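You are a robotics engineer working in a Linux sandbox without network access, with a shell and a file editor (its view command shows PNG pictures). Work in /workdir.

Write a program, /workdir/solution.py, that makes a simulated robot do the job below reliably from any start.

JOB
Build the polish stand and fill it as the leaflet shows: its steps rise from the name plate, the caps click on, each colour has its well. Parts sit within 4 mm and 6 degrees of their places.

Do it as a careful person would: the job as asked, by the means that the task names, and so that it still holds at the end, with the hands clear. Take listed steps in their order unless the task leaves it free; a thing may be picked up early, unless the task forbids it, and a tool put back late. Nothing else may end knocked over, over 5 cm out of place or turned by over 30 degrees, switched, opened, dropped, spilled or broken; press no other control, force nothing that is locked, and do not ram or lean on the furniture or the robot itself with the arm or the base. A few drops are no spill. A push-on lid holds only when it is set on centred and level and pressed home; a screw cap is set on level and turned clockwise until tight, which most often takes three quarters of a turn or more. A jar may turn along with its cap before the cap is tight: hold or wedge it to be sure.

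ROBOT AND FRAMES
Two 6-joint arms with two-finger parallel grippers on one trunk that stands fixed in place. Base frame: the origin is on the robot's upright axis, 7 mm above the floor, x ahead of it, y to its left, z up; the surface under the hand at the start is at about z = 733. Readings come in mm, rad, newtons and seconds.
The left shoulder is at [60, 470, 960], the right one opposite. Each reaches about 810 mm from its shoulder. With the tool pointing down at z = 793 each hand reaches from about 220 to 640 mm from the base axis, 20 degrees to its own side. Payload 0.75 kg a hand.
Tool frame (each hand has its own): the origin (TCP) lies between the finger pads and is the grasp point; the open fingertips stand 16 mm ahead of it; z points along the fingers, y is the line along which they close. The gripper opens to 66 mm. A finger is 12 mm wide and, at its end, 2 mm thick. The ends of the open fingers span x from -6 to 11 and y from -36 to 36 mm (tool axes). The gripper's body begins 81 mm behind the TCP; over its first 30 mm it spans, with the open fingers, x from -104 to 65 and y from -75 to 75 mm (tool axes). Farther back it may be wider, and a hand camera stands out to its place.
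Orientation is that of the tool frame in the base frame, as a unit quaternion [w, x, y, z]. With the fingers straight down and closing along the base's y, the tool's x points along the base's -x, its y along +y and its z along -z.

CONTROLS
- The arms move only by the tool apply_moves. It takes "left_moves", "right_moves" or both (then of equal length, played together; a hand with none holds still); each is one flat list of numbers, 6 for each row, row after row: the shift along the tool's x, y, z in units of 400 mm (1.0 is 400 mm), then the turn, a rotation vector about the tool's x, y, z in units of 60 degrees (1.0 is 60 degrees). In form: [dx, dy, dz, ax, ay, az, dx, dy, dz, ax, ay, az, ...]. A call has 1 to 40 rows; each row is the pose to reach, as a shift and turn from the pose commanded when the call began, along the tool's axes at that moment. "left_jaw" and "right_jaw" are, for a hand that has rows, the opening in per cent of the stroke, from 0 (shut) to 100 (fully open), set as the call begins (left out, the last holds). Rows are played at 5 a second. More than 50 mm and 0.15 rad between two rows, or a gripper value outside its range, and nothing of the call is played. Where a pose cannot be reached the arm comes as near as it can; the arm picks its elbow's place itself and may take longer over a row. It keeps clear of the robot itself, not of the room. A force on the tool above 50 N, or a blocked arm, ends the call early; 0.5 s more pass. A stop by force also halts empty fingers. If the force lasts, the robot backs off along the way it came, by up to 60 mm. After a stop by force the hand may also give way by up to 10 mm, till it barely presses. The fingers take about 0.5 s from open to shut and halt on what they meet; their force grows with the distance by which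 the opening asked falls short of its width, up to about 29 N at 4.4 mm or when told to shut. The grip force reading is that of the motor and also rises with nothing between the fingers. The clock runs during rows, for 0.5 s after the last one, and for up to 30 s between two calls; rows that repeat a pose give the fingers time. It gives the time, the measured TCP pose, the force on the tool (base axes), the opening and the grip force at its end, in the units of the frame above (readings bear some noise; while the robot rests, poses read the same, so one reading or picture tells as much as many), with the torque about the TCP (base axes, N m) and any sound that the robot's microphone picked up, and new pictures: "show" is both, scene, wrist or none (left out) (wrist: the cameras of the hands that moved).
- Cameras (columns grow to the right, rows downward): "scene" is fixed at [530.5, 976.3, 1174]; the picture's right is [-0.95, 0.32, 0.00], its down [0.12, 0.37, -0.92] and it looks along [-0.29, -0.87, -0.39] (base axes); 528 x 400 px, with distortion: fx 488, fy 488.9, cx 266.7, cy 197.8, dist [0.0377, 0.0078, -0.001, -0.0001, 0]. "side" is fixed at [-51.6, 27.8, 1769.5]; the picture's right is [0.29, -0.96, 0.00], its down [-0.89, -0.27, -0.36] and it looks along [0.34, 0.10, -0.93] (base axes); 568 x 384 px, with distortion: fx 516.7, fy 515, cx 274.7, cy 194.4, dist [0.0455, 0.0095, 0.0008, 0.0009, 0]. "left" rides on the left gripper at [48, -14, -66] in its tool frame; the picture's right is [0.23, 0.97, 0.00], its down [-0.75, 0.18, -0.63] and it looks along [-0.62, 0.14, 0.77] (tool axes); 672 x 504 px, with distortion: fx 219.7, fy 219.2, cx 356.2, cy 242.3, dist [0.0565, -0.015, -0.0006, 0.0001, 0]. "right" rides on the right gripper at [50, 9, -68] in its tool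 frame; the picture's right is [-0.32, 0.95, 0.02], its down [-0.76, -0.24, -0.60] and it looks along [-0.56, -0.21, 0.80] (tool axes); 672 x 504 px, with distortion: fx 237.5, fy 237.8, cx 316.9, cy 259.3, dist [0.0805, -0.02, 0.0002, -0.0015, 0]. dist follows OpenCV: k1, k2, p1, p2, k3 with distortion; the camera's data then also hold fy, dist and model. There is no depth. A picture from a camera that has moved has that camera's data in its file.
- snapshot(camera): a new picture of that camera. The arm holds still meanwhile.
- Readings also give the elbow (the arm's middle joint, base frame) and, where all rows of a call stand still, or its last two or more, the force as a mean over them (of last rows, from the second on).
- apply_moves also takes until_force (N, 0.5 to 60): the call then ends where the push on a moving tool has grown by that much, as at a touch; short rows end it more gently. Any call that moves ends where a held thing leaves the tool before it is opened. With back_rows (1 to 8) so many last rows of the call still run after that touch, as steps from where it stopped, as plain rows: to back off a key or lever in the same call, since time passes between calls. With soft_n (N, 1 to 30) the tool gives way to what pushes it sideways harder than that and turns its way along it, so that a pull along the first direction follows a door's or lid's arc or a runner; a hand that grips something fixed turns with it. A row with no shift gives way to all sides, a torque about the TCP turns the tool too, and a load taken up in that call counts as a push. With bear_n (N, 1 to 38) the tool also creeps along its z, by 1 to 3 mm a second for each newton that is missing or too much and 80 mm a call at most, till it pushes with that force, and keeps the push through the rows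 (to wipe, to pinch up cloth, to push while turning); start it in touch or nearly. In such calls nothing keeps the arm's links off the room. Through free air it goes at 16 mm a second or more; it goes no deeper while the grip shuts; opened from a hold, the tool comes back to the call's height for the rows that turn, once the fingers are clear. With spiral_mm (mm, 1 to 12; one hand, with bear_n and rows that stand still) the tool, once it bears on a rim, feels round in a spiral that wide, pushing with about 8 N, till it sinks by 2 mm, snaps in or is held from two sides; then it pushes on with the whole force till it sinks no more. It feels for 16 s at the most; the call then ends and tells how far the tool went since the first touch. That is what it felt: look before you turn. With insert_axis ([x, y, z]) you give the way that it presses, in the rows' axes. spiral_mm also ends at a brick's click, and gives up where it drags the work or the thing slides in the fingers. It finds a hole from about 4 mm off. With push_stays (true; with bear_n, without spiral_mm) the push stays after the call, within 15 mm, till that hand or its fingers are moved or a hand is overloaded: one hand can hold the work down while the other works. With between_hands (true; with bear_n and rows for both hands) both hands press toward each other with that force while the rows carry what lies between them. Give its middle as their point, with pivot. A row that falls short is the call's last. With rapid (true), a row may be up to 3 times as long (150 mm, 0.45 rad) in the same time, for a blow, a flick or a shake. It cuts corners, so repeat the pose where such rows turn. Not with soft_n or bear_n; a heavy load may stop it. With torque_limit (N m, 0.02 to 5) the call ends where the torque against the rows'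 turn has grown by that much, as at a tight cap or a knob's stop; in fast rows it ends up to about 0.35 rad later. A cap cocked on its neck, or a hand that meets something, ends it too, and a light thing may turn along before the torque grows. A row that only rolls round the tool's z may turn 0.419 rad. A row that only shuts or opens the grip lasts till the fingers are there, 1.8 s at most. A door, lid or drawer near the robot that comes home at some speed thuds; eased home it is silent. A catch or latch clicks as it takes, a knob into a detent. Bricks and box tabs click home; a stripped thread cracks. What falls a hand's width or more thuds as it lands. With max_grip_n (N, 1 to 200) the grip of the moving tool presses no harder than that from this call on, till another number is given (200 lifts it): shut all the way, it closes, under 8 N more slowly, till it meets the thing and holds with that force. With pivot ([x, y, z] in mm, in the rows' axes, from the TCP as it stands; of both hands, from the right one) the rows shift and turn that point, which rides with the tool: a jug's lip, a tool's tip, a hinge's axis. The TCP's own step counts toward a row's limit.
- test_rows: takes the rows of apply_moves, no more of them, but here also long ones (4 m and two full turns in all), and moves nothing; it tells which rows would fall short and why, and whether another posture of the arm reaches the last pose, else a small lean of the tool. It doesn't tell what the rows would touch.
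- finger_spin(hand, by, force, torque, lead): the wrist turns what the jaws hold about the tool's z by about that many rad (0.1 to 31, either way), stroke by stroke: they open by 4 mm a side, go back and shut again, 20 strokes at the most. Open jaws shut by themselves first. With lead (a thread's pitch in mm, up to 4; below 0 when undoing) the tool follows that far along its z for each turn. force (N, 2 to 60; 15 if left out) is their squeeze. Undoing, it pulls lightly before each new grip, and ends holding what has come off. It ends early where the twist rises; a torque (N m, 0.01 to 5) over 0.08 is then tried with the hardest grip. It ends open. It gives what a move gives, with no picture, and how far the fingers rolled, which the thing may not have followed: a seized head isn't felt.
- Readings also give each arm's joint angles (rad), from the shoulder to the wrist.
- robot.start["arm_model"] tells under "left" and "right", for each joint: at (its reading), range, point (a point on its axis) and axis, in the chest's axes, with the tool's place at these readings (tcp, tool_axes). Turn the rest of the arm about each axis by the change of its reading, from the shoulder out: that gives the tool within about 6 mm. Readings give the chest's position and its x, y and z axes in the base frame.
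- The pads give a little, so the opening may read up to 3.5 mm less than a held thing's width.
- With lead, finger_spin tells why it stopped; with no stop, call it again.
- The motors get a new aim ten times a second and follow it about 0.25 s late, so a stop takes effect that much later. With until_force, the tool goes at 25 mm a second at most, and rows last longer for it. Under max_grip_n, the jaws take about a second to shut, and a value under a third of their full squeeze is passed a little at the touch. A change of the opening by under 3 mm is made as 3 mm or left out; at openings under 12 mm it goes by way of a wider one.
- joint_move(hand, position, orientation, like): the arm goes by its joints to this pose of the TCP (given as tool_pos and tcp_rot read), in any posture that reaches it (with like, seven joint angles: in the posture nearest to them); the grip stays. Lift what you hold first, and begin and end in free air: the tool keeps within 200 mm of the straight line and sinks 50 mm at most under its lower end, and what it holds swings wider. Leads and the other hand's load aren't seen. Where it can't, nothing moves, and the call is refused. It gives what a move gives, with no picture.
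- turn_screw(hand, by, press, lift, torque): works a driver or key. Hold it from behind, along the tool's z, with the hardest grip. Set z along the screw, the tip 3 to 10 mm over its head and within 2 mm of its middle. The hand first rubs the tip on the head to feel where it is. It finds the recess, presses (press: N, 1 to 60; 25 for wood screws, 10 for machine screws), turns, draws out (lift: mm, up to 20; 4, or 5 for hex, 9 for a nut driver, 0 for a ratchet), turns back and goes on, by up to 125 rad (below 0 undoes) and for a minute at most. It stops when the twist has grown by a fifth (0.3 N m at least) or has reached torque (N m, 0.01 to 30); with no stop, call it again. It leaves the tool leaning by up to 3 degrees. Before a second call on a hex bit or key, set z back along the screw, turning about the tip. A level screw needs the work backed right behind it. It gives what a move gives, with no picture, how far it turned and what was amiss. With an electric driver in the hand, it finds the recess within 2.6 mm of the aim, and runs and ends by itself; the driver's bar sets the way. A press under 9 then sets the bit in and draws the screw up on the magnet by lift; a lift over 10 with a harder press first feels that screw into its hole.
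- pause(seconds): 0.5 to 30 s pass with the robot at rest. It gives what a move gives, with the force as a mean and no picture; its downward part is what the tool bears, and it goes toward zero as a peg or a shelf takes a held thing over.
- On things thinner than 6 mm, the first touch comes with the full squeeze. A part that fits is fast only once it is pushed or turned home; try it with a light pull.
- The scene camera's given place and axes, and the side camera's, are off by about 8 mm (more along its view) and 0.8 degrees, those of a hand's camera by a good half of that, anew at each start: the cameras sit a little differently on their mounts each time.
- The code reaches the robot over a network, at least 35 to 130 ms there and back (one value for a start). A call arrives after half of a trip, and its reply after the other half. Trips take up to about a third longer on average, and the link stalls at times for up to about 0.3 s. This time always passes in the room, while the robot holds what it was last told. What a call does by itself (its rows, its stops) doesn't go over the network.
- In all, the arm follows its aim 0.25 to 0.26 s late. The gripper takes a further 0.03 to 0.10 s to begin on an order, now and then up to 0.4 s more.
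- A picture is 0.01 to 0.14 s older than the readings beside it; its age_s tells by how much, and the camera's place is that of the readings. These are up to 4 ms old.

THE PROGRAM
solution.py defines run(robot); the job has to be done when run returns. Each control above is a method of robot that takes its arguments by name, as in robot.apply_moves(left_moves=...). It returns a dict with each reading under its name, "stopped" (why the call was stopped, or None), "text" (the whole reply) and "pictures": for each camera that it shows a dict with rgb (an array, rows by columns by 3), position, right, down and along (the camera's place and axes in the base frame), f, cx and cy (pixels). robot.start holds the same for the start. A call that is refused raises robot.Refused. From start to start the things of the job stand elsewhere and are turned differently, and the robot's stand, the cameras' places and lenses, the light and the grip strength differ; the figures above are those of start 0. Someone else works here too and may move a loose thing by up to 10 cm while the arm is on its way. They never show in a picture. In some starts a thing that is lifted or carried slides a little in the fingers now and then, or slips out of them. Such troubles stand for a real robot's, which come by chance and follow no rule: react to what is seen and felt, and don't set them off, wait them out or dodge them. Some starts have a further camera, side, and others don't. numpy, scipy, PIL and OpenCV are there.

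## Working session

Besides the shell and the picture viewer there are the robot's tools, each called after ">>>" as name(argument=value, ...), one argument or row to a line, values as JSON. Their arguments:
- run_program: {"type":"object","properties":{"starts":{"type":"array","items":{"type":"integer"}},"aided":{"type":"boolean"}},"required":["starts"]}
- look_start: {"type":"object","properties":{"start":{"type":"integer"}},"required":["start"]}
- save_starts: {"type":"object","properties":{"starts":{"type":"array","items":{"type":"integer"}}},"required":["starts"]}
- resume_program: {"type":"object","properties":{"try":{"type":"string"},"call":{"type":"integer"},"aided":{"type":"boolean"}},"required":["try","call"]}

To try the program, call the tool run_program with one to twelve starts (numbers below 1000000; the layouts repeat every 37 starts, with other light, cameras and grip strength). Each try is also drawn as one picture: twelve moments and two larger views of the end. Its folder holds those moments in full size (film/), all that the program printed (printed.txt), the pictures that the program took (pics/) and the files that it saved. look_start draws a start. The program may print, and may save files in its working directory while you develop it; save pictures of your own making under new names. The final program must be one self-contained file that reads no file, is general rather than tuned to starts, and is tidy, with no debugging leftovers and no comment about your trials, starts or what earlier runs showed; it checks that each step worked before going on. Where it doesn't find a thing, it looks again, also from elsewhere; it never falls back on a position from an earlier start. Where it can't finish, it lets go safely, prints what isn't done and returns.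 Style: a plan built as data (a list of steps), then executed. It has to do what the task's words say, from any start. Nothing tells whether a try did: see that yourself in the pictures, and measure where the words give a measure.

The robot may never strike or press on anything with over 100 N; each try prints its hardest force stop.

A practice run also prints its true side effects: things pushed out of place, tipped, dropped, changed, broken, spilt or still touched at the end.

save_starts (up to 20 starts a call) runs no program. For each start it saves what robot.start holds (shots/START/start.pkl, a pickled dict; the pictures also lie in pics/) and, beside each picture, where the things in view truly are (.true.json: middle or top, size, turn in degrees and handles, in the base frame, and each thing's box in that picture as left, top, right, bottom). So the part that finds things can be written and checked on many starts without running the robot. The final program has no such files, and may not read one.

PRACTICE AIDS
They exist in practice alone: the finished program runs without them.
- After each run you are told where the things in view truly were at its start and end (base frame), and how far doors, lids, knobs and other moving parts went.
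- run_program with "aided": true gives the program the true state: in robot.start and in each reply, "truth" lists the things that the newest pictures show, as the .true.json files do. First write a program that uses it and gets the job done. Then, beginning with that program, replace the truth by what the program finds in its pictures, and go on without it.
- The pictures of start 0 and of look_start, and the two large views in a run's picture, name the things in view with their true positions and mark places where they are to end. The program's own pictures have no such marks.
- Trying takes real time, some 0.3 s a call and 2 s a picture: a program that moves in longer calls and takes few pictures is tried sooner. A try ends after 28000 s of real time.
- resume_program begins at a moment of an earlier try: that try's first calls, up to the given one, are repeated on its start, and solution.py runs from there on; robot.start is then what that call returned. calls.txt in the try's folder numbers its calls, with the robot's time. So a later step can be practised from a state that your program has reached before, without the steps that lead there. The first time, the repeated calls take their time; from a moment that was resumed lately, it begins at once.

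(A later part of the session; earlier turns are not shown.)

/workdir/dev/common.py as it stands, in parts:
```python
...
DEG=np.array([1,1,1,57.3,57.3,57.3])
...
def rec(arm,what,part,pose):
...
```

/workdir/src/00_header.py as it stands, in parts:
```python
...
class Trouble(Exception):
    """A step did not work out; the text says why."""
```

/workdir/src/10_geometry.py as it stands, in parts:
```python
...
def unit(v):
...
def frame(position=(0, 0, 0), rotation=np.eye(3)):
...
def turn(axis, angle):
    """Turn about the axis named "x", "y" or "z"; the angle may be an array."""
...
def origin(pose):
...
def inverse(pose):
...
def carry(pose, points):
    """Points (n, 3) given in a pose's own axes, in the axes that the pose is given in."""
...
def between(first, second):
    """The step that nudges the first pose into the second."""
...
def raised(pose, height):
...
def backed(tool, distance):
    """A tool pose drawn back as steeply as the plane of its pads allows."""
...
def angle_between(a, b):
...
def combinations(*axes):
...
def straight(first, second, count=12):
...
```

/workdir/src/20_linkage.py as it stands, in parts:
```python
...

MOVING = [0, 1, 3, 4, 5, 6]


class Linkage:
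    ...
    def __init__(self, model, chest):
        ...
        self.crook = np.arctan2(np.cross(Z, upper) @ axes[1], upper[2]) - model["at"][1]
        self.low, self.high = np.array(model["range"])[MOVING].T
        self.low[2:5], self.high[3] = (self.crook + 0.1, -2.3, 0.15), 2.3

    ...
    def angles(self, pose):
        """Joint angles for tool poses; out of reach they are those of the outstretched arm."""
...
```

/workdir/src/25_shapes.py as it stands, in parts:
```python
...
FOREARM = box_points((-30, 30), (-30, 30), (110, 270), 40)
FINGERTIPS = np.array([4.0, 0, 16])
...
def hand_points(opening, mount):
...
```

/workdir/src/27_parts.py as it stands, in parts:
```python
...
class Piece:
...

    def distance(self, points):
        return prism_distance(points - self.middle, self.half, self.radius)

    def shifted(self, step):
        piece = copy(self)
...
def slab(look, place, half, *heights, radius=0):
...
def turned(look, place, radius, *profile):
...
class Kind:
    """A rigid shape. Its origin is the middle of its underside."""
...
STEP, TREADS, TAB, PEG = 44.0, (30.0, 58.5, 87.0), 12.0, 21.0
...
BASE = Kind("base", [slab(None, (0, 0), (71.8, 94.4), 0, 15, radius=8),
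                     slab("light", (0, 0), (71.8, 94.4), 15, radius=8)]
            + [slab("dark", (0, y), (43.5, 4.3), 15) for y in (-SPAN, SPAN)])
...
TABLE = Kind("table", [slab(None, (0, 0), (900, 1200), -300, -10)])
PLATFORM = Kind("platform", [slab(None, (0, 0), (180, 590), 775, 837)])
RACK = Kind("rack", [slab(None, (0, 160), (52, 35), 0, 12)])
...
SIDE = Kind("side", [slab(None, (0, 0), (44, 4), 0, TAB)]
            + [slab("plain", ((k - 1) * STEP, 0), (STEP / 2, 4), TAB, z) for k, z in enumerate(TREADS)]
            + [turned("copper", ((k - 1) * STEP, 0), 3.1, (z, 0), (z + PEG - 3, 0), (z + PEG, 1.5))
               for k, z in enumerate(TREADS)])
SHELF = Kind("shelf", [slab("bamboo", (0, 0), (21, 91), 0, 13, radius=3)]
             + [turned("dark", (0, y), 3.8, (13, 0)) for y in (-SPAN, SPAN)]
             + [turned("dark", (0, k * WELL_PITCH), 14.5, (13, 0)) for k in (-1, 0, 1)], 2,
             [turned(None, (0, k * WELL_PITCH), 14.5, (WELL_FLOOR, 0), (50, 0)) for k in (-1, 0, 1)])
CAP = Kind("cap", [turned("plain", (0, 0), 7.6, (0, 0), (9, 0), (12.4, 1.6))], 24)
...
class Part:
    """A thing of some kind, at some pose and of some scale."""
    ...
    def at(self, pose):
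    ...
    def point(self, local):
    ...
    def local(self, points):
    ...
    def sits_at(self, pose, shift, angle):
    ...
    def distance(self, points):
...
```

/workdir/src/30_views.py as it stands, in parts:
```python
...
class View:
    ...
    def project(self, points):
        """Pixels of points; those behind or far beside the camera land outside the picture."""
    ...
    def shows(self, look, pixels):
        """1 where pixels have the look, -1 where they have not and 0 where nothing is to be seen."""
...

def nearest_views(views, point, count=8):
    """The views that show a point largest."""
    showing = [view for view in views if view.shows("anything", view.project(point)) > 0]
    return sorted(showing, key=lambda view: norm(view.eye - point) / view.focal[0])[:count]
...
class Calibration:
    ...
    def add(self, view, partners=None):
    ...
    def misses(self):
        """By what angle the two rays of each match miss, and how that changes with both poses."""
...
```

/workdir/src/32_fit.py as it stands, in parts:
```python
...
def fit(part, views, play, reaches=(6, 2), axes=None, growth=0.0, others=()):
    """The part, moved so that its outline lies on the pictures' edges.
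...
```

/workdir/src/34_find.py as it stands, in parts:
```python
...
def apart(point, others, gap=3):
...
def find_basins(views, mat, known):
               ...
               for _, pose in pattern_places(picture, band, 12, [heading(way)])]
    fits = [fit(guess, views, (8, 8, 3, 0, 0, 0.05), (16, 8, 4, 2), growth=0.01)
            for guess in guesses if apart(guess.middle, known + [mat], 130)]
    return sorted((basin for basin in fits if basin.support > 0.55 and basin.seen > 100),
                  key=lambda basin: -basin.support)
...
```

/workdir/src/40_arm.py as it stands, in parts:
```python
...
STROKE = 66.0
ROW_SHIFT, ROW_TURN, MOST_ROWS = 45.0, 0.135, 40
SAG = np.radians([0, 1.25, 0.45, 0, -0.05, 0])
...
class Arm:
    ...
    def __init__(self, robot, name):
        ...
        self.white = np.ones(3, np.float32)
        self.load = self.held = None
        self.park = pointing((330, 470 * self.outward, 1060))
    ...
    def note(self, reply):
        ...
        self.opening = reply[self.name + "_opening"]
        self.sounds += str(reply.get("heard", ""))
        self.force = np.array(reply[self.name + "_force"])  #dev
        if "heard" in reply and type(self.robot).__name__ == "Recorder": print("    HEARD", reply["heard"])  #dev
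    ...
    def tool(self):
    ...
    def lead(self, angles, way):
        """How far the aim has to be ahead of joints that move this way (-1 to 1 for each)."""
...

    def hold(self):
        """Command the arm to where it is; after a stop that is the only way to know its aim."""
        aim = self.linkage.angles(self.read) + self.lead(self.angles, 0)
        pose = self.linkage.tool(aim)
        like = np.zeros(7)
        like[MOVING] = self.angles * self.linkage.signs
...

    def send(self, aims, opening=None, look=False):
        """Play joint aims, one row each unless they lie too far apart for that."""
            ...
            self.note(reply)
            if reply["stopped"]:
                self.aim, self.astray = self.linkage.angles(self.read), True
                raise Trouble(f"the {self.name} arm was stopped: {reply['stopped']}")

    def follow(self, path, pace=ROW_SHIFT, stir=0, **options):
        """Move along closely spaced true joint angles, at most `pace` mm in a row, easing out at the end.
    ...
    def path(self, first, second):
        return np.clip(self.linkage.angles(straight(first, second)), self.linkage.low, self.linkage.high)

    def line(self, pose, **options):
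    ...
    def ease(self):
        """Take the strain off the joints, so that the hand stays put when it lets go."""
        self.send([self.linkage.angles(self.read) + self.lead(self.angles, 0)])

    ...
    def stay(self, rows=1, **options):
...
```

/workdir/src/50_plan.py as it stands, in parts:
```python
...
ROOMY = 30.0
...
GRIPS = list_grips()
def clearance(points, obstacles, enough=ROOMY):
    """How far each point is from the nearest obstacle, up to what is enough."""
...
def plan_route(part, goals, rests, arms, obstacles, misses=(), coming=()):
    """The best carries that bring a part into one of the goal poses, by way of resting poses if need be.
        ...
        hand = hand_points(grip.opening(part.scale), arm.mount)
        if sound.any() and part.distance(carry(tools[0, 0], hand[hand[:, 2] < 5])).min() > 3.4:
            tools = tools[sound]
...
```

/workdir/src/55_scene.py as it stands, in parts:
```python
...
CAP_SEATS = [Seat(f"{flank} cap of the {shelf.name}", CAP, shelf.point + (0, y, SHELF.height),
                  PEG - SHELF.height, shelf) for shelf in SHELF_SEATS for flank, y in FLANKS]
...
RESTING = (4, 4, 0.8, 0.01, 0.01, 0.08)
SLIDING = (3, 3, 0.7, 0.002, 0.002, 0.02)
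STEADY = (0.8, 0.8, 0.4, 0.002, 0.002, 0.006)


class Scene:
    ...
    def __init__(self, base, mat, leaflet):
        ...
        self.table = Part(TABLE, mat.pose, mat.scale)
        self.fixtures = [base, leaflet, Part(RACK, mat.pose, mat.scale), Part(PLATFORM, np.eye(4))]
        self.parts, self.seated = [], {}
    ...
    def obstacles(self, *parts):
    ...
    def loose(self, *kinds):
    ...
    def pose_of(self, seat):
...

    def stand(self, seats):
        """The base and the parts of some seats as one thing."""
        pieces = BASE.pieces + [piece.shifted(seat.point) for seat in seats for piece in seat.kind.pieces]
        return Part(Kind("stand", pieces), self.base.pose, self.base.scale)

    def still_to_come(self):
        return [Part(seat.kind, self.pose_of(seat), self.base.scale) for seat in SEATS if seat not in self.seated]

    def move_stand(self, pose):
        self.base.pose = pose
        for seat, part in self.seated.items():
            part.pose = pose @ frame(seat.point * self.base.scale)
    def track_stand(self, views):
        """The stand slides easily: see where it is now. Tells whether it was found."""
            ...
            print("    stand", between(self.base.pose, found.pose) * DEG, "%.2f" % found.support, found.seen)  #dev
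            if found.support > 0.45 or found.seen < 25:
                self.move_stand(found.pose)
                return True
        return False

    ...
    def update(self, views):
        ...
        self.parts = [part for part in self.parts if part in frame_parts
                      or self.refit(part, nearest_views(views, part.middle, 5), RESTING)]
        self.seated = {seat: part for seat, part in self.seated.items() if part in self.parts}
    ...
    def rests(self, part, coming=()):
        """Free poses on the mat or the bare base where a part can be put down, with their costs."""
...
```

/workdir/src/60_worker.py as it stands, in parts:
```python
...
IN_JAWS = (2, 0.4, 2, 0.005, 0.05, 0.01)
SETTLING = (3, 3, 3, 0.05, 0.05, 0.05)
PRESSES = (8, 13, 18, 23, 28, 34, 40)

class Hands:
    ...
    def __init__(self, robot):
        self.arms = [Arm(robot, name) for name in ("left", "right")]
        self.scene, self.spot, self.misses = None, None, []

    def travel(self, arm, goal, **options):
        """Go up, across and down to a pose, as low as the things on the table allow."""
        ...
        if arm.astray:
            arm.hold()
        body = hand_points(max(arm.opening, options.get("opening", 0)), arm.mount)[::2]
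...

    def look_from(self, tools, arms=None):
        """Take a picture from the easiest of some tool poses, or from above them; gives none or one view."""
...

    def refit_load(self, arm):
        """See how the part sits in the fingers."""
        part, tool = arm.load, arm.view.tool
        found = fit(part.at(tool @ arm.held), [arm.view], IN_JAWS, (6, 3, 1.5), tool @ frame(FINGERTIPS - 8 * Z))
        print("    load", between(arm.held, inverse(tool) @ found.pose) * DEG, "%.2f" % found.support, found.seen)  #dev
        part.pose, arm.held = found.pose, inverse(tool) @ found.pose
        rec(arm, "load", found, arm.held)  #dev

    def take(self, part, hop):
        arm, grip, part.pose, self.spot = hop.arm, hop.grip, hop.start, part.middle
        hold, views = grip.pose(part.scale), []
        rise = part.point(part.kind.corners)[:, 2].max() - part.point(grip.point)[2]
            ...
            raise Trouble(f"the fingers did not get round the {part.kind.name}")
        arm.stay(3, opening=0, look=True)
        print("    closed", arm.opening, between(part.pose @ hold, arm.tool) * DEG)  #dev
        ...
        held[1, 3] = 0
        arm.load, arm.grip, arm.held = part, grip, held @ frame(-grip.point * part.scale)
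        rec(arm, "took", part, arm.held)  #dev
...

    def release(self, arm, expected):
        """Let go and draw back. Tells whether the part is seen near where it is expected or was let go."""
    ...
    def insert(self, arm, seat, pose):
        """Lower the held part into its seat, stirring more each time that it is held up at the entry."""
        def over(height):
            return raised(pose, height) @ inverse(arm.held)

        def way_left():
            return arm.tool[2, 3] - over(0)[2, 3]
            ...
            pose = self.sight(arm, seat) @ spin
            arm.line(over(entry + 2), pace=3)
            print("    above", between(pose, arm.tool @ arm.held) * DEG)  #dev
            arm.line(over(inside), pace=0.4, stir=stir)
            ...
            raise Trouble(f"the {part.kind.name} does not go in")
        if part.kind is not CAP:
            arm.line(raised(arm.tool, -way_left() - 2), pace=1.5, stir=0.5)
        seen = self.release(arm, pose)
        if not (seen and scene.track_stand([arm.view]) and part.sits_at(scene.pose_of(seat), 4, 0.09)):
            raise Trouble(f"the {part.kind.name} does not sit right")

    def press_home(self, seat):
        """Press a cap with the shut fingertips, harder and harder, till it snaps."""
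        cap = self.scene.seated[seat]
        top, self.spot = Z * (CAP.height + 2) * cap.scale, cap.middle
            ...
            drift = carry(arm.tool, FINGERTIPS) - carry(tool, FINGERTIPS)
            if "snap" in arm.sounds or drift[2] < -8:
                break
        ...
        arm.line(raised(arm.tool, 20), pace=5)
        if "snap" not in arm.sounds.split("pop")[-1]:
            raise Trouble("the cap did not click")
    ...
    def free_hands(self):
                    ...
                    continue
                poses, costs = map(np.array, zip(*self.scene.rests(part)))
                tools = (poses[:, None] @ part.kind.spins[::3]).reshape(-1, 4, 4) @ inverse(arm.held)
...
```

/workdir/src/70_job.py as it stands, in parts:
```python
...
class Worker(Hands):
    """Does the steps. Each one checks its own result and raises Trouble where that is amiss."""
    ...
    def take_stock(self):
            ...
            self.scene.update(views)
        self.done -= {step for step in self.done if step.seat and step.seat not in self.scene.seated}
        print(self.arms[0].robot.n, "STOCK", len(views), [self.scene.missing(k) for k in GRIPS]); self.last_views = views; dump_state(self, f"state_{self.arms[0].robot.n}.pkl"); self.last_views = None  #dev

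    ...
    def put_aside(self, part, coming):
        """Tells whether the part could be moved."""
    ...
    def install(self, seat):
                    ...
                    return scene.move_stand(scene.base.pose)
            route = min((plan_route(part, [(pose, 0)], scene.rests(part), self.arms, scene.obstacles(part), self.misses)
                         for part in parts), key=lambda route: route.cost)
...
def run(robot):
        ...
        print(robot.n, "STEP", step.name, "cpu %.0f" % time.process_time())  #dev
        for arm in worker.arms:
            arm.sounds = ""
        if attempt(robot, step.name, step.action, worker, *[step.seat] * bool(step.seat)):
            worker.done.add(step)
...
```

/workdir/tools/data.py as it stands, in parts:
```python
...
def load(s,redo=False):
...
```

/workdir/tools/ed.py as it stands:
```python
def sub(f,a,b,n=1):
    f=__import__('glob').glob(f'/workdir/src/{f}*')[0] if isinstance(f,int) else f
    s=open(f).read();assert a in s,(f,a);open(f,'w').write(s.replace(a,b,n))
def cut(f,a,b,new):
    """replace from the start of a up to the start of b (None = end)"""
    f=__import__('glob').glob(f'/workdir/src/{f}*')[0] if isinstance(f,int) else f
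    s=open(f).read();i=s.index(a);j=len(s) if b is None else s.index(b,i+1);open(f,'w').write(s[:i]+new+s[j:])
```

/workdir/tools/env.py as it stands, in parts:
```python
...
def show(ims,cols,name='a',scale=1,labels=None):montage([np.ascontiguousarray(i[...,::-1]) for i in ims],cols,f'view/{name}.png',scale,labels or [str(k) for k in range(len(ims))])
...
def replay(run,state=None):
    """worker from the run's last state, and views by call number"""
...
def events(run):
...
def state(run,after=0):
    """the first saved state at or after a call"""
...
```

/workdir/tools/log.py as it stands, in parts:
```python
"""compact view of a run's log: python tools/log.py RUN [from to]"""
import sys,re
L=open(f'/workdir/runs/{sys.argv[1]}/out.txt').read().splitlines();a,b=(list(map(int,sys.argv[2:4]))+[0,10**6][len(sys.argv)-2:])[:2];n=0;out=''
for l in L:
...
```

View /workdir/view/a.png

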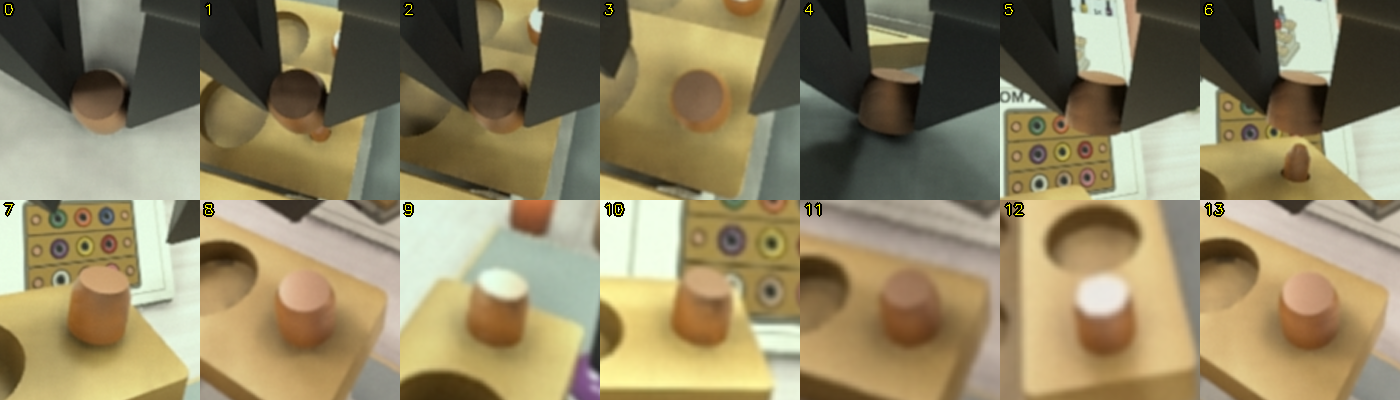

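```bash
cd /workdir && cat > tools/stats.py <<'E'
"""insertion attempts by kind: python tools/stats.py RUNPREFIX"""
import sys,re,glob,collections,numpy as np
np.set_printoptions(precision=1,suppress=True,linewidth=200)
N=collections.defaultdict(list);A=collections.defaultdict(list);F=collections.defaultdict(list)
vec=lambda l,k=0:np.array(re.findall(r'\[([^\]]*)\]',l)[k].split(),float)
for f in sorted(sum((glob.glob(f'/workdir/runs/{p}*/out.txt') for p in sys.argv[1:]),[])):
    n=0
    for l in open(f):
        if ' STEP ' in l:step=l
        if ' HOP ' in l:kind=l.split()[2];kind+=step.split()[4] if kind=='shelf' and 'fit' in step else '';n=0
        if l.startswith('    above') and n==0:A[kind].append(vec(l)[:3])
        if l.startswith('    in '):n+=1
        if l.startswith('    let go') and n:N[kind].append(n);F[kind].append(vec(l,1));n=0
for k in N:print(k,dict(sorted(collections.Counter(N[k]).items())),'above',np.median(A[k],0),np.std(A[k],0),'seen',np.median(F[k],0)[:3],np.std(F[k],0),'max',np.abs(F[k]).max(0))
E
python tools/stats.py 018; ./py - <<'E'
from env import *
K={k.name:k for k in GRIPS}
for s in (0,1,3,4,7,10,11,14,15,16):
    run=f'018_start{s}';w,V,C=replay(run);E=events(run);o=''
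    for n,an,what,kn,sc,pose,held,sup,seen in E:
        if kn!='side' or what=='left':continue
        v=V[n];p=Part(SIDE,pose,sc);T=[t for t in C[n][2]['truth'] if 'side' in t['name']];t=min(T,key=lambda t:norm(t['centre']-p.middle))
        if what=='took':
            off=t['centre']-p.middle;f=fit(p.at(v.tool@held),[v],IN_JAWS,(6,3,1.5),v.tool@frame(FINGERTIPS-8*Z));h0=held;m=lambda h:carry(h,Z*54*sc)
            o+=f'\n{s} {n} cam{p.local(v.eye).round()[:2]} bias {(m(inverse(v.tool)@f.pose)-m(held))[::2].round(1)} {between(held,inverse(v.tool)@f.pose)[4]*57.3:.1f}';k=0
        elif k<2:
            k+=1;o+=f' | true {(carry(inverse(v.tool),t["centre"]-off)-m(h0))[::2].round()} t{t["tilt"]} est {(m(held)-m(h0))[::2].round()} t{np.degrees(angle_between(p.up,Z)):.0f} {sup:.2f}'
    print(o.replace('. ',' ').replace('.]',']').replace('  ',' '),end='')
E
```

```text
side {1: 17, 2: 2, 3: 2} above [-0.7 -0.2 13.2] [1.1 2.3 2.6] seen [-1.7  0.5 -0.5] [3.3 1.7 2.1 0.4 1.1 0.6] max [15.2  6.1  6.9  0.7  4.   1.5]
shelfbottom {1: 9, 2: 1, 3: 1, 5: 1} above [ 0.6  0.2 23.3] [1.7 1.7 2.6] seen [-0.9  0.9 -0.5] [26.9 25.8 18.8  5.5  5.4 37.6] max [ 96.9  91.6  66.6  16.6  18.5 135.9]
shelfmiddle {1: 6, 2: 1} above [ 0.3 -0.1 22.6] [0.7 0.6 2.3] seen [-0.7  0.4 -0.2] [0.7 1.1 0.3 0.2 0.3 0.2] max [1.3 1.7 0.5 0.4 1.  0.4]
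shelftop {1: 7} above [-0.2  0.6 22.1] [1.1 1.3 2. ] seen [0.  0.2 0.6] [0.5 0.6 0.2 0.1 0.2 0.2] max [1.2 1.5 0.8 0.3 0.4 0.3]
cap {1: 39} above [-0.3  0.3  9.5] [0.8 0.9 1.3] seen [0.  0.4 1.4] [0.5 0.7 1.6 0.8 1.  0.3] max [1.  1.6 3.9 2.4 2.1 0.7]
bottle {1: 29, 2: 2} above [-0.8 -0.7  9.5] [0.9 0.9 1.7] seen [-0.3  0.3 -0.4] [0.9 1.  0.7 1.  1.  0.7] max [2.  2.4 2.4 3.2 2.7 1.9]

0 65 cam[-51 -14] bias [-0.5 1.3] -0.4 | true [-1 0] t0 est [-1 -1] t1 0.78 | true [-1 -0] t1 est [-1 -1] t0 0.67
0 79 cam[-36 -13] bias [-0.2 0.1] 0.3 | true [ 1 -0] t0 est [-1 0] t0 0.71 | true [ 0 -0] t1 est [-1 0] t0 0.78
1 77 cam[-55 -21] bias [-0 -1] 0.6 | true [ 2 -1] t1 est [ 0 -2] t2 0.75 | true [ 2 -0] t1 est [-0 -2] t1 0.76
1 91 cam[-37 -22] bias [-0.3 -0.3] -0.2 | true [ 1 -0] t1 est [-0 -1] t1 0.71 | true [0 0] t1 est [-1 -1] t1 0.70
3 66 cam[-55 -15] bias [-1.4 -1.1] -3.5 | true [-1 1] t0 est [-1 -0] t0 0.79 | true [-1 2] t1 est [-1 -0] t1 0.82
3 80 cam[-29 -15] bias [-0.6 1.1] 1.2 | true [0 1] t1 est [-0 1] t0 0.63 | true [1 1] t1 est [-0 1] t0 0.75
4 114 cam[-37 -18] bias [-0.5 1.1] 0.8 | true [-0 0] t1 est [-0 1] t1 0.73
4 128 cam[-55 17] bias [-0.2 -0.2] 1.3 | true [ 1 -1] t1 est [-0 -0] t1 0.73 | true [ 0 -2] t1 est [-0 -0] t0 0.61
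4 143 cam[-14 -18] bias [ 0.2 -0.3] 0.1 | true [-1 -0] t6 est [-1 -1] t5 0.77
4 165 cam[-73 -17] bias [ 1.4 -2.1] 3.8 | true [ 2 -2] t1 est [ 0 -2] t2 0.75 | true [ 2 -2] t1 est [ 0 -2] t1 0.77
7 208 cam[-54 -10] bias [ 0.2 -0.4] 0.0 | true [-3 12] t6 est [-3 5] t4 0.74 | true [-3 12] t3 est [-2 9] t2 0.78
7 224 cam[81 11] bias [-0.5 0.4] -0.0 | true [1 1] t1 est [-0 -0] t0 0.65 | true [1 0] t1 est [-0 0] t1 0.55
10 126 cam[ 16 -18] bias [-0.1 -0.6] -0.7 | true [0 5] t3 est [-0 3] t4 0.54
10 140 cam[-60 10] bias [-0.2 -1.1] -0.0 | true [-1 1] t1 est [-0 -1] t1 0.64 | true [-1 0] t1 est [-0 -1] t1 0.69
10 155 cam[-51 -18] bias [-0.1 0.5] -0.3 | true [ 1 -1] t1 est [-1 -1] t1 0.74 | true [ 1 -0] t1 est [-0 -1] t1 0.70
11 92 cam[-70 -18] bias [0.9 0.6] 0.2 | true [ 1 -1] t1 est [ 0 -0] t0 0.66 | true [ 2 -1] t1 est [ 1 -1] t0 0.64
11 112 cam[-71 -18] bias [0.7 0.2] 0.2 | true [ 8 -7] t25 est [3 2] t4 0.38 | true [ 7 -9] t19 est [-0 -0] t4 0.41
11 143 cam[27 94] bias [ 0.3 -0.7] -0.5 | true [-0 1] t1 est [-0 1] t1 0.67 | true [0 0] t1 est [-1 0] t0 0.66
14 101 cam[ 31 -11] bias [ 0.1 -0.4] -0.2 | true [-1 0] t1 est [-0 -1] t0 0.82
14 115 cam[-68 20] bias [-0.5 -2.1] 0.5 | true [-1 0] t1 est [-0 -0] t2 0.66 | true [ 0 -0] t1 est [-0 -1] t1 0.63
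14 130 cam[-54 -11] bias [0.3 0.1] 0.5 | true [1 1] t1 est [ 0 -1] t1 0.75 | true [1 1] t1 est [ 0 -2] t0 0.82
15 116 cam[-67 -13] bias [-0.1 -0.5] -0.2 | true [-0 1] t1 est [-0 -2] t1 0.82 | true [-0 1] t1 est [ 0 -2] t1 0.78
15 134 cam[-36 -13] bias [0.2 0.2] 0.4 | true [0 1] t1 est [0 0] t1 0.68 | true [1 0] t1 est [-0 0] t1 0.78
16 54 cam[-24 -10] bias [ 0 -0.7] -0.6 | true [1 0] t0 est [-0 -0] t1 0.53
16 68 cam[-60 12] bias [-0.4 -1.2] 1.3 | true [ 1 -1] t1 est [ 0 -1] t3 0.72 | true [ 1 -1] t1 est [-0 -1] t1 0.73
16 83 cam[-44 -10] bias [ 0.4 -1.2] -1.1 | true [0 0] t1 est [-0 -1] t0 0.72 | true [1 0] t1 est [-0 -1] t0 0.73
```

```bash
cd /workdir
./py - <<'E'
from ed import *
# limits
sub(20,"""        self.low, self.high = np.array(model["range"])[MOVING].T
""","""        self.low, self.high = (np.array(model["range"])[MOVING] + (LIMIT_MARGIN, -LIMIT_MARGIN)).T
""")
sub(20,"MOVING = [0, 1, 3, 4, 5, 6]\n","MOVING = [0, 1, 3, 4, 5, 6]\nLIMIT_MARGIN = 0.04\n")
sub(27,"""PLATFORM = Kind("platform", [slab(None, (0, 0), (180, 590), 775, 837)])""",
"""TRUNK = Kind("trunk", [slab(None, (0, 0), (180, 590), 775, 837), slab(None, (-60, 0), (100, 590), 837, 1500)]
             + [turned(None, (60, y), 85, (837, 0), (1100, 0)) for y in (-470, 470)])""")
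sub(55,"PLATFORM","TRUNK")
sub(27,"""    def distance(self, points):
        local = self.local(points)
        solid = np.min([piece.distance(local) for piece in self.kind.solids], 0)
        return self.scale * np.max([solid] + [-piece.distance(local) for piece in self.kind.hollows], 0)""",
"""    def distance(self, points, hollows=()):
        local = self.local(points)
        solid = np.min([piece.distance(local) for piece in self.kind.solids], 0)
        return self.scale * np.max([solid] + [-piece.distance(local) for piece in hollows], 0)""")
sub(50,"""        if sound.any() and part.distance(carry(tools[0, 0], hand[hand[:, 2] < 5])).min() > 3.4:""",
"""        if sound.any() and part.distance(carry(tools[0, 0], hand[hand[:, 2] < 5]), part.kind.hollows).min() > 3.4:""")
sub(34,"(16, 8, 4, 2), growth=0.01)","(16, 8, 4, 2), growth=0.02)")
sub(34,"basin.support > 0.55 and basin.seen > 100","basin.support > 0.45 and basin.seen > 200")
# arm
sub(40,"""self.sounds = None, True, \"\"""","self.sounds = None, True, []")
sub(40,"self.load = self.held = None","self.load = self.grip = self.held = self.source = None")
sub(40,"""        self.sounds += str(reply.get("heard", ""))
""","""        self.sounds += [(sound, origin(self.tool)) for sound in str(reply.get("heard", "")).split(",") if sound]
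""")
sub(40,"""            if reply["stopped"]:
                self.aim, self.astray = self.linkage.angles(self.read), True
                raise Trouble(f"the {self.name} arm was stopped: {reply['stopped']}")
""","""            lag = norm(origin(self.read) - origin(self.linkage.tool(self.aim)))
            if reply["stopped"] or "out of reach" in reply["text"] or lag > MOST_LAG:
                self.aim, self.astray = self.linkage.angles(self.read), True
                print("    ", [line for line in reply["text"].splitlines() if "out of reach" in line], lag)  #dev
                raise Trouble(f"the {self.name} arm {reply['stopped'] or 'fell short'}")
""")
sub(40,"ROW_SHIFT, ROW_TURN, MOST_ROWS = 45.0, 0.135, 40","ROW_SHIFT, ROW_TURN, MOST_ROWS, MOST_LAG = 45.0, 0.135, 40, 110.0")
sub(40,"""        aim = self.linkage.angles(self.read) + self.lead(self.angles, 0)
        pose = self.linkage.tool(aim)
""","""        aim = self.resting_aim()
        pose = self.linkage.tool(aim)
""")
sub(40,"""    def hold(self):
""","""    def resting_aim(self):
        return np.clip(self.linkage.angles(self.read) + self.lead(self.angles, 0), self.linkage.low, self.linkage.high)

    def hold(self):
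""")
sub(40,"""    def send(self""","""    def regain(self):
        \"\"\"Hold the arm; where that is refused, get a little clear first.\"\"\"
        try:
            self.hold()
        except self.robot.Refused:
            self.aim = self.linkage.angles(self.read)
            self.line(frame(30 * (Z + unit(origin(self.park) - origin(self.tool)))) @ self.tool, pace=8)
            self.hold()

    def send(self""")
sub(40,"""        return np.clip(self.linkage.angles(straight(first, second)), self.linkage.low, self.linkage.high)""",
"""        angles = np.unwrap(self.linkage.angles(straight(first, second)), axis=0)
        return np.clip(angles, self.linkage.low, self.linkage.high)""")
sub(40,"self.send([self.linkage.angles(self.read) + self.lead(self.angles, 0)])","self.send([self.resting_aim()])")
sub(70,"arm.hold()","arm.regain()")
# travel
cut(60,"    def travel","    def look_from",'''    def way(self, arm, goal, opening):
        """Joint angles that lead up, across and down to a pose: a short way that keeps well clear of things."""
        body = hand_points(opening, arm.mount)[::2]
        if arm.load:
            body = np.r_[body, arm.load.at(arm.held).point(arm.load.kind.box)]
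        start, best, least = arm.tool, None, np.inf
        for rise, fall in sorted(combinations(LIFTS, LIFTS), key=sum):
            up, down = arm.path(start, raised(start, rise)), arm.path(goal, raised(goal, fall))[::-1]
            path = np.r_[up, np.linspace(up[-1], down[0], 40), down]
            links = arm.linkage.links(path)
            points = np.concatenate([carry(links[-1], body), carry(links[2], FOREARM)], 1)
            strides = norm(np.diff(points[:, ::9], axis=0), axis=2).max(1)
            if strides.sum() < least:
                room = clearance(points[1:], self.scene.obstacles(arm.load)).min(1)
                cost = strides @ np.exp((ROOMY - room) / 5)
                if cost < least:
                    best, least = path, cost
        return best

    def travel(self, arm, goal, **options):
        for other in self.arms:
            if other is not arm and goal is not arm.park and not other.parked:
                self.travel(other, other.park)
        if arm.astray:
            arm.regain()
        arm.follow(self.way(arm, goal, max(arm.opening, options.get("opening", 0))), **options)
        if norm(origin(arm.tool) - origin(goal)) > 20:
            arm.astray = True
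            raise Trouble(f"the {arm.name} arm was held up")

''')
sub(60,"PRESSES = (8, 13, 18, 23, 28, 34, 40)","LIFTS = (0, 45, 100, 170)\nPRESSES = (8, 13, 18, 23, 27, 30, 33, 36, 40)")
sub(60,"self.scene, self.spot, self.misses = None, None, []","self.scene, self.spot, self.misses, self.clicked = None, None, [], set()")
# in-hand fit
cut(60,"    def refit_load","        print(\"    load\"",'''    def refit_load(self, arm):
        """See how the part sits in the fingers; it may have slid down or swung."""
        part, tool = arm.load, arm.view.tool
        pads = tool @ frame(FINGERTIPS - 8 * Z)
        fits = []
        for slide, angle in SLIPS if part.kind is not CAP else SLIPS[:1]:
            pose = backed(pads, -slide) @ turn("y", angle) @ inverse(pads) @ tool @ arm.held
            fits.append(fit(part.at(pose), [arm.view], IN_JAWS, (6, 3, 1.5), pads))
        found = max(fits, key=lambda guess: guess.support + 0.08 * (guess is fits[0]))
        if found is not fits[0]: print("    SLID", np.array([100 * guess.support for guess in fits]).round())  #dev
''')
sub(60,"SETTLING =","SLIPS = [(0, 0), (8, 0), (16, 0), (2, 0.16), (2, -0.16)]\nSETTLING =")
sub(60,"arm.stay(3, opening=0, look=True)","arm.stay(3, opening=0)")
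cut(60,"        arm.load, arm.grip, arm.held = part","    def release",'''        arm.load, arm.grip, arm.held, arm.source = part, grip, held @ frame(-grip.point * part.scale), part.pose
        rec(arm, "took", part, arm.held)  #dev
        self.lift(arm)
        self.misses.pop()

    def lift(self, arm):
        """Lift the held part; a side is eased out of its slot, where it could wedge."""
        start = arm.tool
        for stir in (0.5, 1, 2, 3) if arm.load.kind is SIDE else ():
            arm.ease()
            arm.line(raised(frame(origin(arm.tool), start[:3, :3]), 14), pace=1, stir=stir)
            print("    lift", between(start, arm.tool) * DEG, arm.force)  #dev
            if arm.tool[2, 3] > start[2, 3] + 10:
                break
        arm.line(raised(start, 30), pace=8)

''')
# insertion
sub(60,"""        def over(height):
            return raised(pose, height) @ inverse(arm.held)
""","""        def over(height):
            shy = scene.base.pose[:3, 0] * RISER_ROOM * (part.kind is SHELF and height > entry + 2)
            return frame(height * Z - shy) @ pose @ inverse(arm.held)
""")
sub(60,"""            arm.line(over(entry + 2), pace=3)
""","""            if part.kind is SHELF:
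                arm.line(over(entry + 4), pace=3)
            arm.line(over(entry + 2), pace=3)
""")
sub(60,"LIFTS =","RISER_ROOM = 4\nLIFTS =")
sub(60,"""        if part.kind is not CAP:
            arm.line(raised(arm.tool, -way_left() - 2), pace=1.5, stir=0.5)
        seen = self.release(arm, pose)
        if not (seen and scene.track_stand([arm.view]) and part.sits_at(scene.pose_of(seat), 4, 0.09)):
""","""        for pace, stir in ((1.5, 0.5), (0.3, 2.5), (0.3, 4)) if part.kind is not CAP else ():
            arm.line(raised(arm.tool, -way_left() - 2) if stir < 1 else over(-1), pace=pace, stir=stir)
            if way_left() < 2.5:
                break
            print("    jam", between(pose, arm.tool @ arm.held) * DEG, arm.force)  #dev
        seen = self.release(arm, pose)
        scene.track_stand([arm.view])
        if not (seen and part.sits_at(scene.pose_of(seat), 4, 0.09)):
""")
# sounds
sub(60,"""    def press_home(self, seat):
        \"\"\"Press a cap with the shut fingertips, harder and harder, till it snaps.\"\"\"
""","""    def has_clicked(self, seat):
        \"\"\"A snap means that the cap nearest to the hand went home, a pop that it came off.\"\"\"
        for arm in self.arms:
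            for sound, place in arm.sounds:
                nearest = min(CAP_SEATS, key=lambda other: norm(origin(self.scene.pose_of(other)) - place))
                if "snap" in sound:
                    self.clicked.add(nearest)
                elif "pop" in sound:
                    self.clicked.discard(nearest)
            arm.sounds = []
        return seat in self.clicked

    def press_home(self, seat):
        \"\"\"Press a cap with the shut fingertips, harder and harder, till it snaps.\"\"\"
        if self.has_clicked(seat):
            return
""")
sub(60,"""if "snap" in arm.sounds or drift""","if self.has_clicked(seat) or drift")
sub(60,"""if "snap" not in arm.sounds.split("pop")[-1]:""","if not self.has_clicked(seat):")
sub(60,"zip(*self.scene.rests(part)))","zip(*self.scene.rests(part) or [(arm.source, 0)]))")
sub(70,"""        for arm in worker.arms:
            arm.sounds = ""
""","")
sub(70,"""        self.done -= {step for step in self.done if step.seat and step.seat not in self.scene.seated}
""","""        self.clicked = {seat for seat in self.scene.seated if self.has_clicked(seat)}
        self.done = {step for step in self.done if not step.seat or step.seat in (
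            self.clicked if step.action is Worker.press_home else self.scene.seated)}
""")
sub(70,"""            route = min((plan_route(part, [(pose, 0)]""","""            body = parts[0].at(pose).point(seat.kind.box)
            in_way = [other for other in scene.loose(*GRIPS) if other.distance(body).min() < 2]
            parts = [part for part in parts if part in in_way] or parts
            if any(self.put_aside(other, scene.still_to_come()) for other in in_way if other not in parts):
                continue
            route = min((plan_route(part, [(pose, 0)]""")
# stand model
cut(55,"    def stand(self","    def still_to_come",'''    def stand(self, seats):
        """The base and the parts of some seats as one thing. Filled holes and marble on marble do not show."""
        pieces = [piece.shifted(0) for piece in BASE.pieces]
        pieces += [piece.shifted(seat.point) for seat in seats for piece in seat.kind.pieces]
        for piece in pieces:
            filled = piece.look == "dark" and not apart(self.base.point(piece.middle + 4 * Z), self.parts, 1)
            if filled or piece.look == "plain":
                piece.look = None
        return Part(Kind("stand", pieces), self.base.pose, self.base.scale)

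''')
sub(55,"""            if found.support > 0.45 or found.seen < 25:
                self.move_stand(found.pose)
                return True
        return False""","""            if found.support > 0.45:
                self.move_stand(found.pose)
            if found.support > 0.45 or found.seen < 50:
                return True
        return False""")
sub(55,"nearest_views(views, part.middle, 5), RESTING)]","nearest_views(views, part.middle, 5, CLOSE), RESTING)]")
sub(55,"STEADY = (0.8, 0.8, 0.4, 0.002, 0.002, 0.006)\n","STEADY = (0.8, 0.8, 0.4, 0.002, 0.002, 0.006)\nCLOSE = 330\n")
sub(30,"""def nearest_views(views, point, count=8):
    \"\"\"The views that show a point largest.\"\"\"
    showing = [view for view in views if view.shows("anything", view.project(point)) > 0]""",
"""def nearest_views(views, point, count=8, within=np.inf):
    \"\"\"The views that show a point largest.\"\"\"
    showing = [view for view in views
               if norm(view.eye - point) < within and view.shows("anything", view.project(point)) > 0]""")
E
./py - <<'E'
from env import *
for s,n in((0,124),(1,445),(10,171),(11,482),(14,146),(15,380),(3,116),(3,449)):
    run=f'018_start{s}'
    w,V,C=replay(run,state(run,n));S=w.scene
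    e=[e for e in events(run) if e[0]==n][-1];K={k.name:k for k in GRIPS};S.parts.append(Part(K[e[3]],e[5],e[4]));S.fixtures[3]=Part(TRUNK,np.eye(4));S.track_stand([V[n]])
w,V,C=replay('017_start3');S=w.scene;S.fixtures[3]=Part(TRUNK,np.eye(4))
for i in (79,95,96): S.track_stand([V[i]])
E
```

```text
Traceback (most recent call last):
  File "<stdin>", line 5, in <module>
  File "/workdir/tools/env.py", line 81, in __getitem__
    def __getitem__(s,i):a,r=dict.__getitem__(s,i);a.note(r);return a.view
                                                   ~~~~~~^^^
  File "src/40_arm.py", line 32, in note
    self.sounds += [(sound, origin(self.tool)) for sound in str(reply.get("heard", "")).split(",") if sound]
TypeError: can only concatenate str (not "list") to str
```

```bash
cd /workdir && ls && wc -l src/* && ls runs | tail -30
```

```text
dev
exp
pics
py
runs
shots
solution.py
src
start0
tools
view
   18 src/00_header.py
  111 src/10_geometry.py
   57 src/20_linkage.py
   46 src/25_shapes.py
  126 src/27_parts.py
  198 src/30_views.py
  121 src/32_fit.py
  244 src/34_find.py
   48 src/36_chart.py
  161 src/40_arm.py
  152 src/50_plan.py
  141 src/55_scene.py
  266 src/60_worker.py
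  212 src/70_job.py
 1901 total
011_start24
011_start27
011_start29
011_start30
011_start5
011_start8
012_start0
012_start2
012_start3
012_start6
013_start0
013_start3
013_start6
014_start3
015_start3
016_start0
016_start3
016_start6
017_start3
017_start6
018_start0
018_start1
018_start10
018_start11
018_start14
018_start15
018_start16
018_start3
018_start4
018_start7
```

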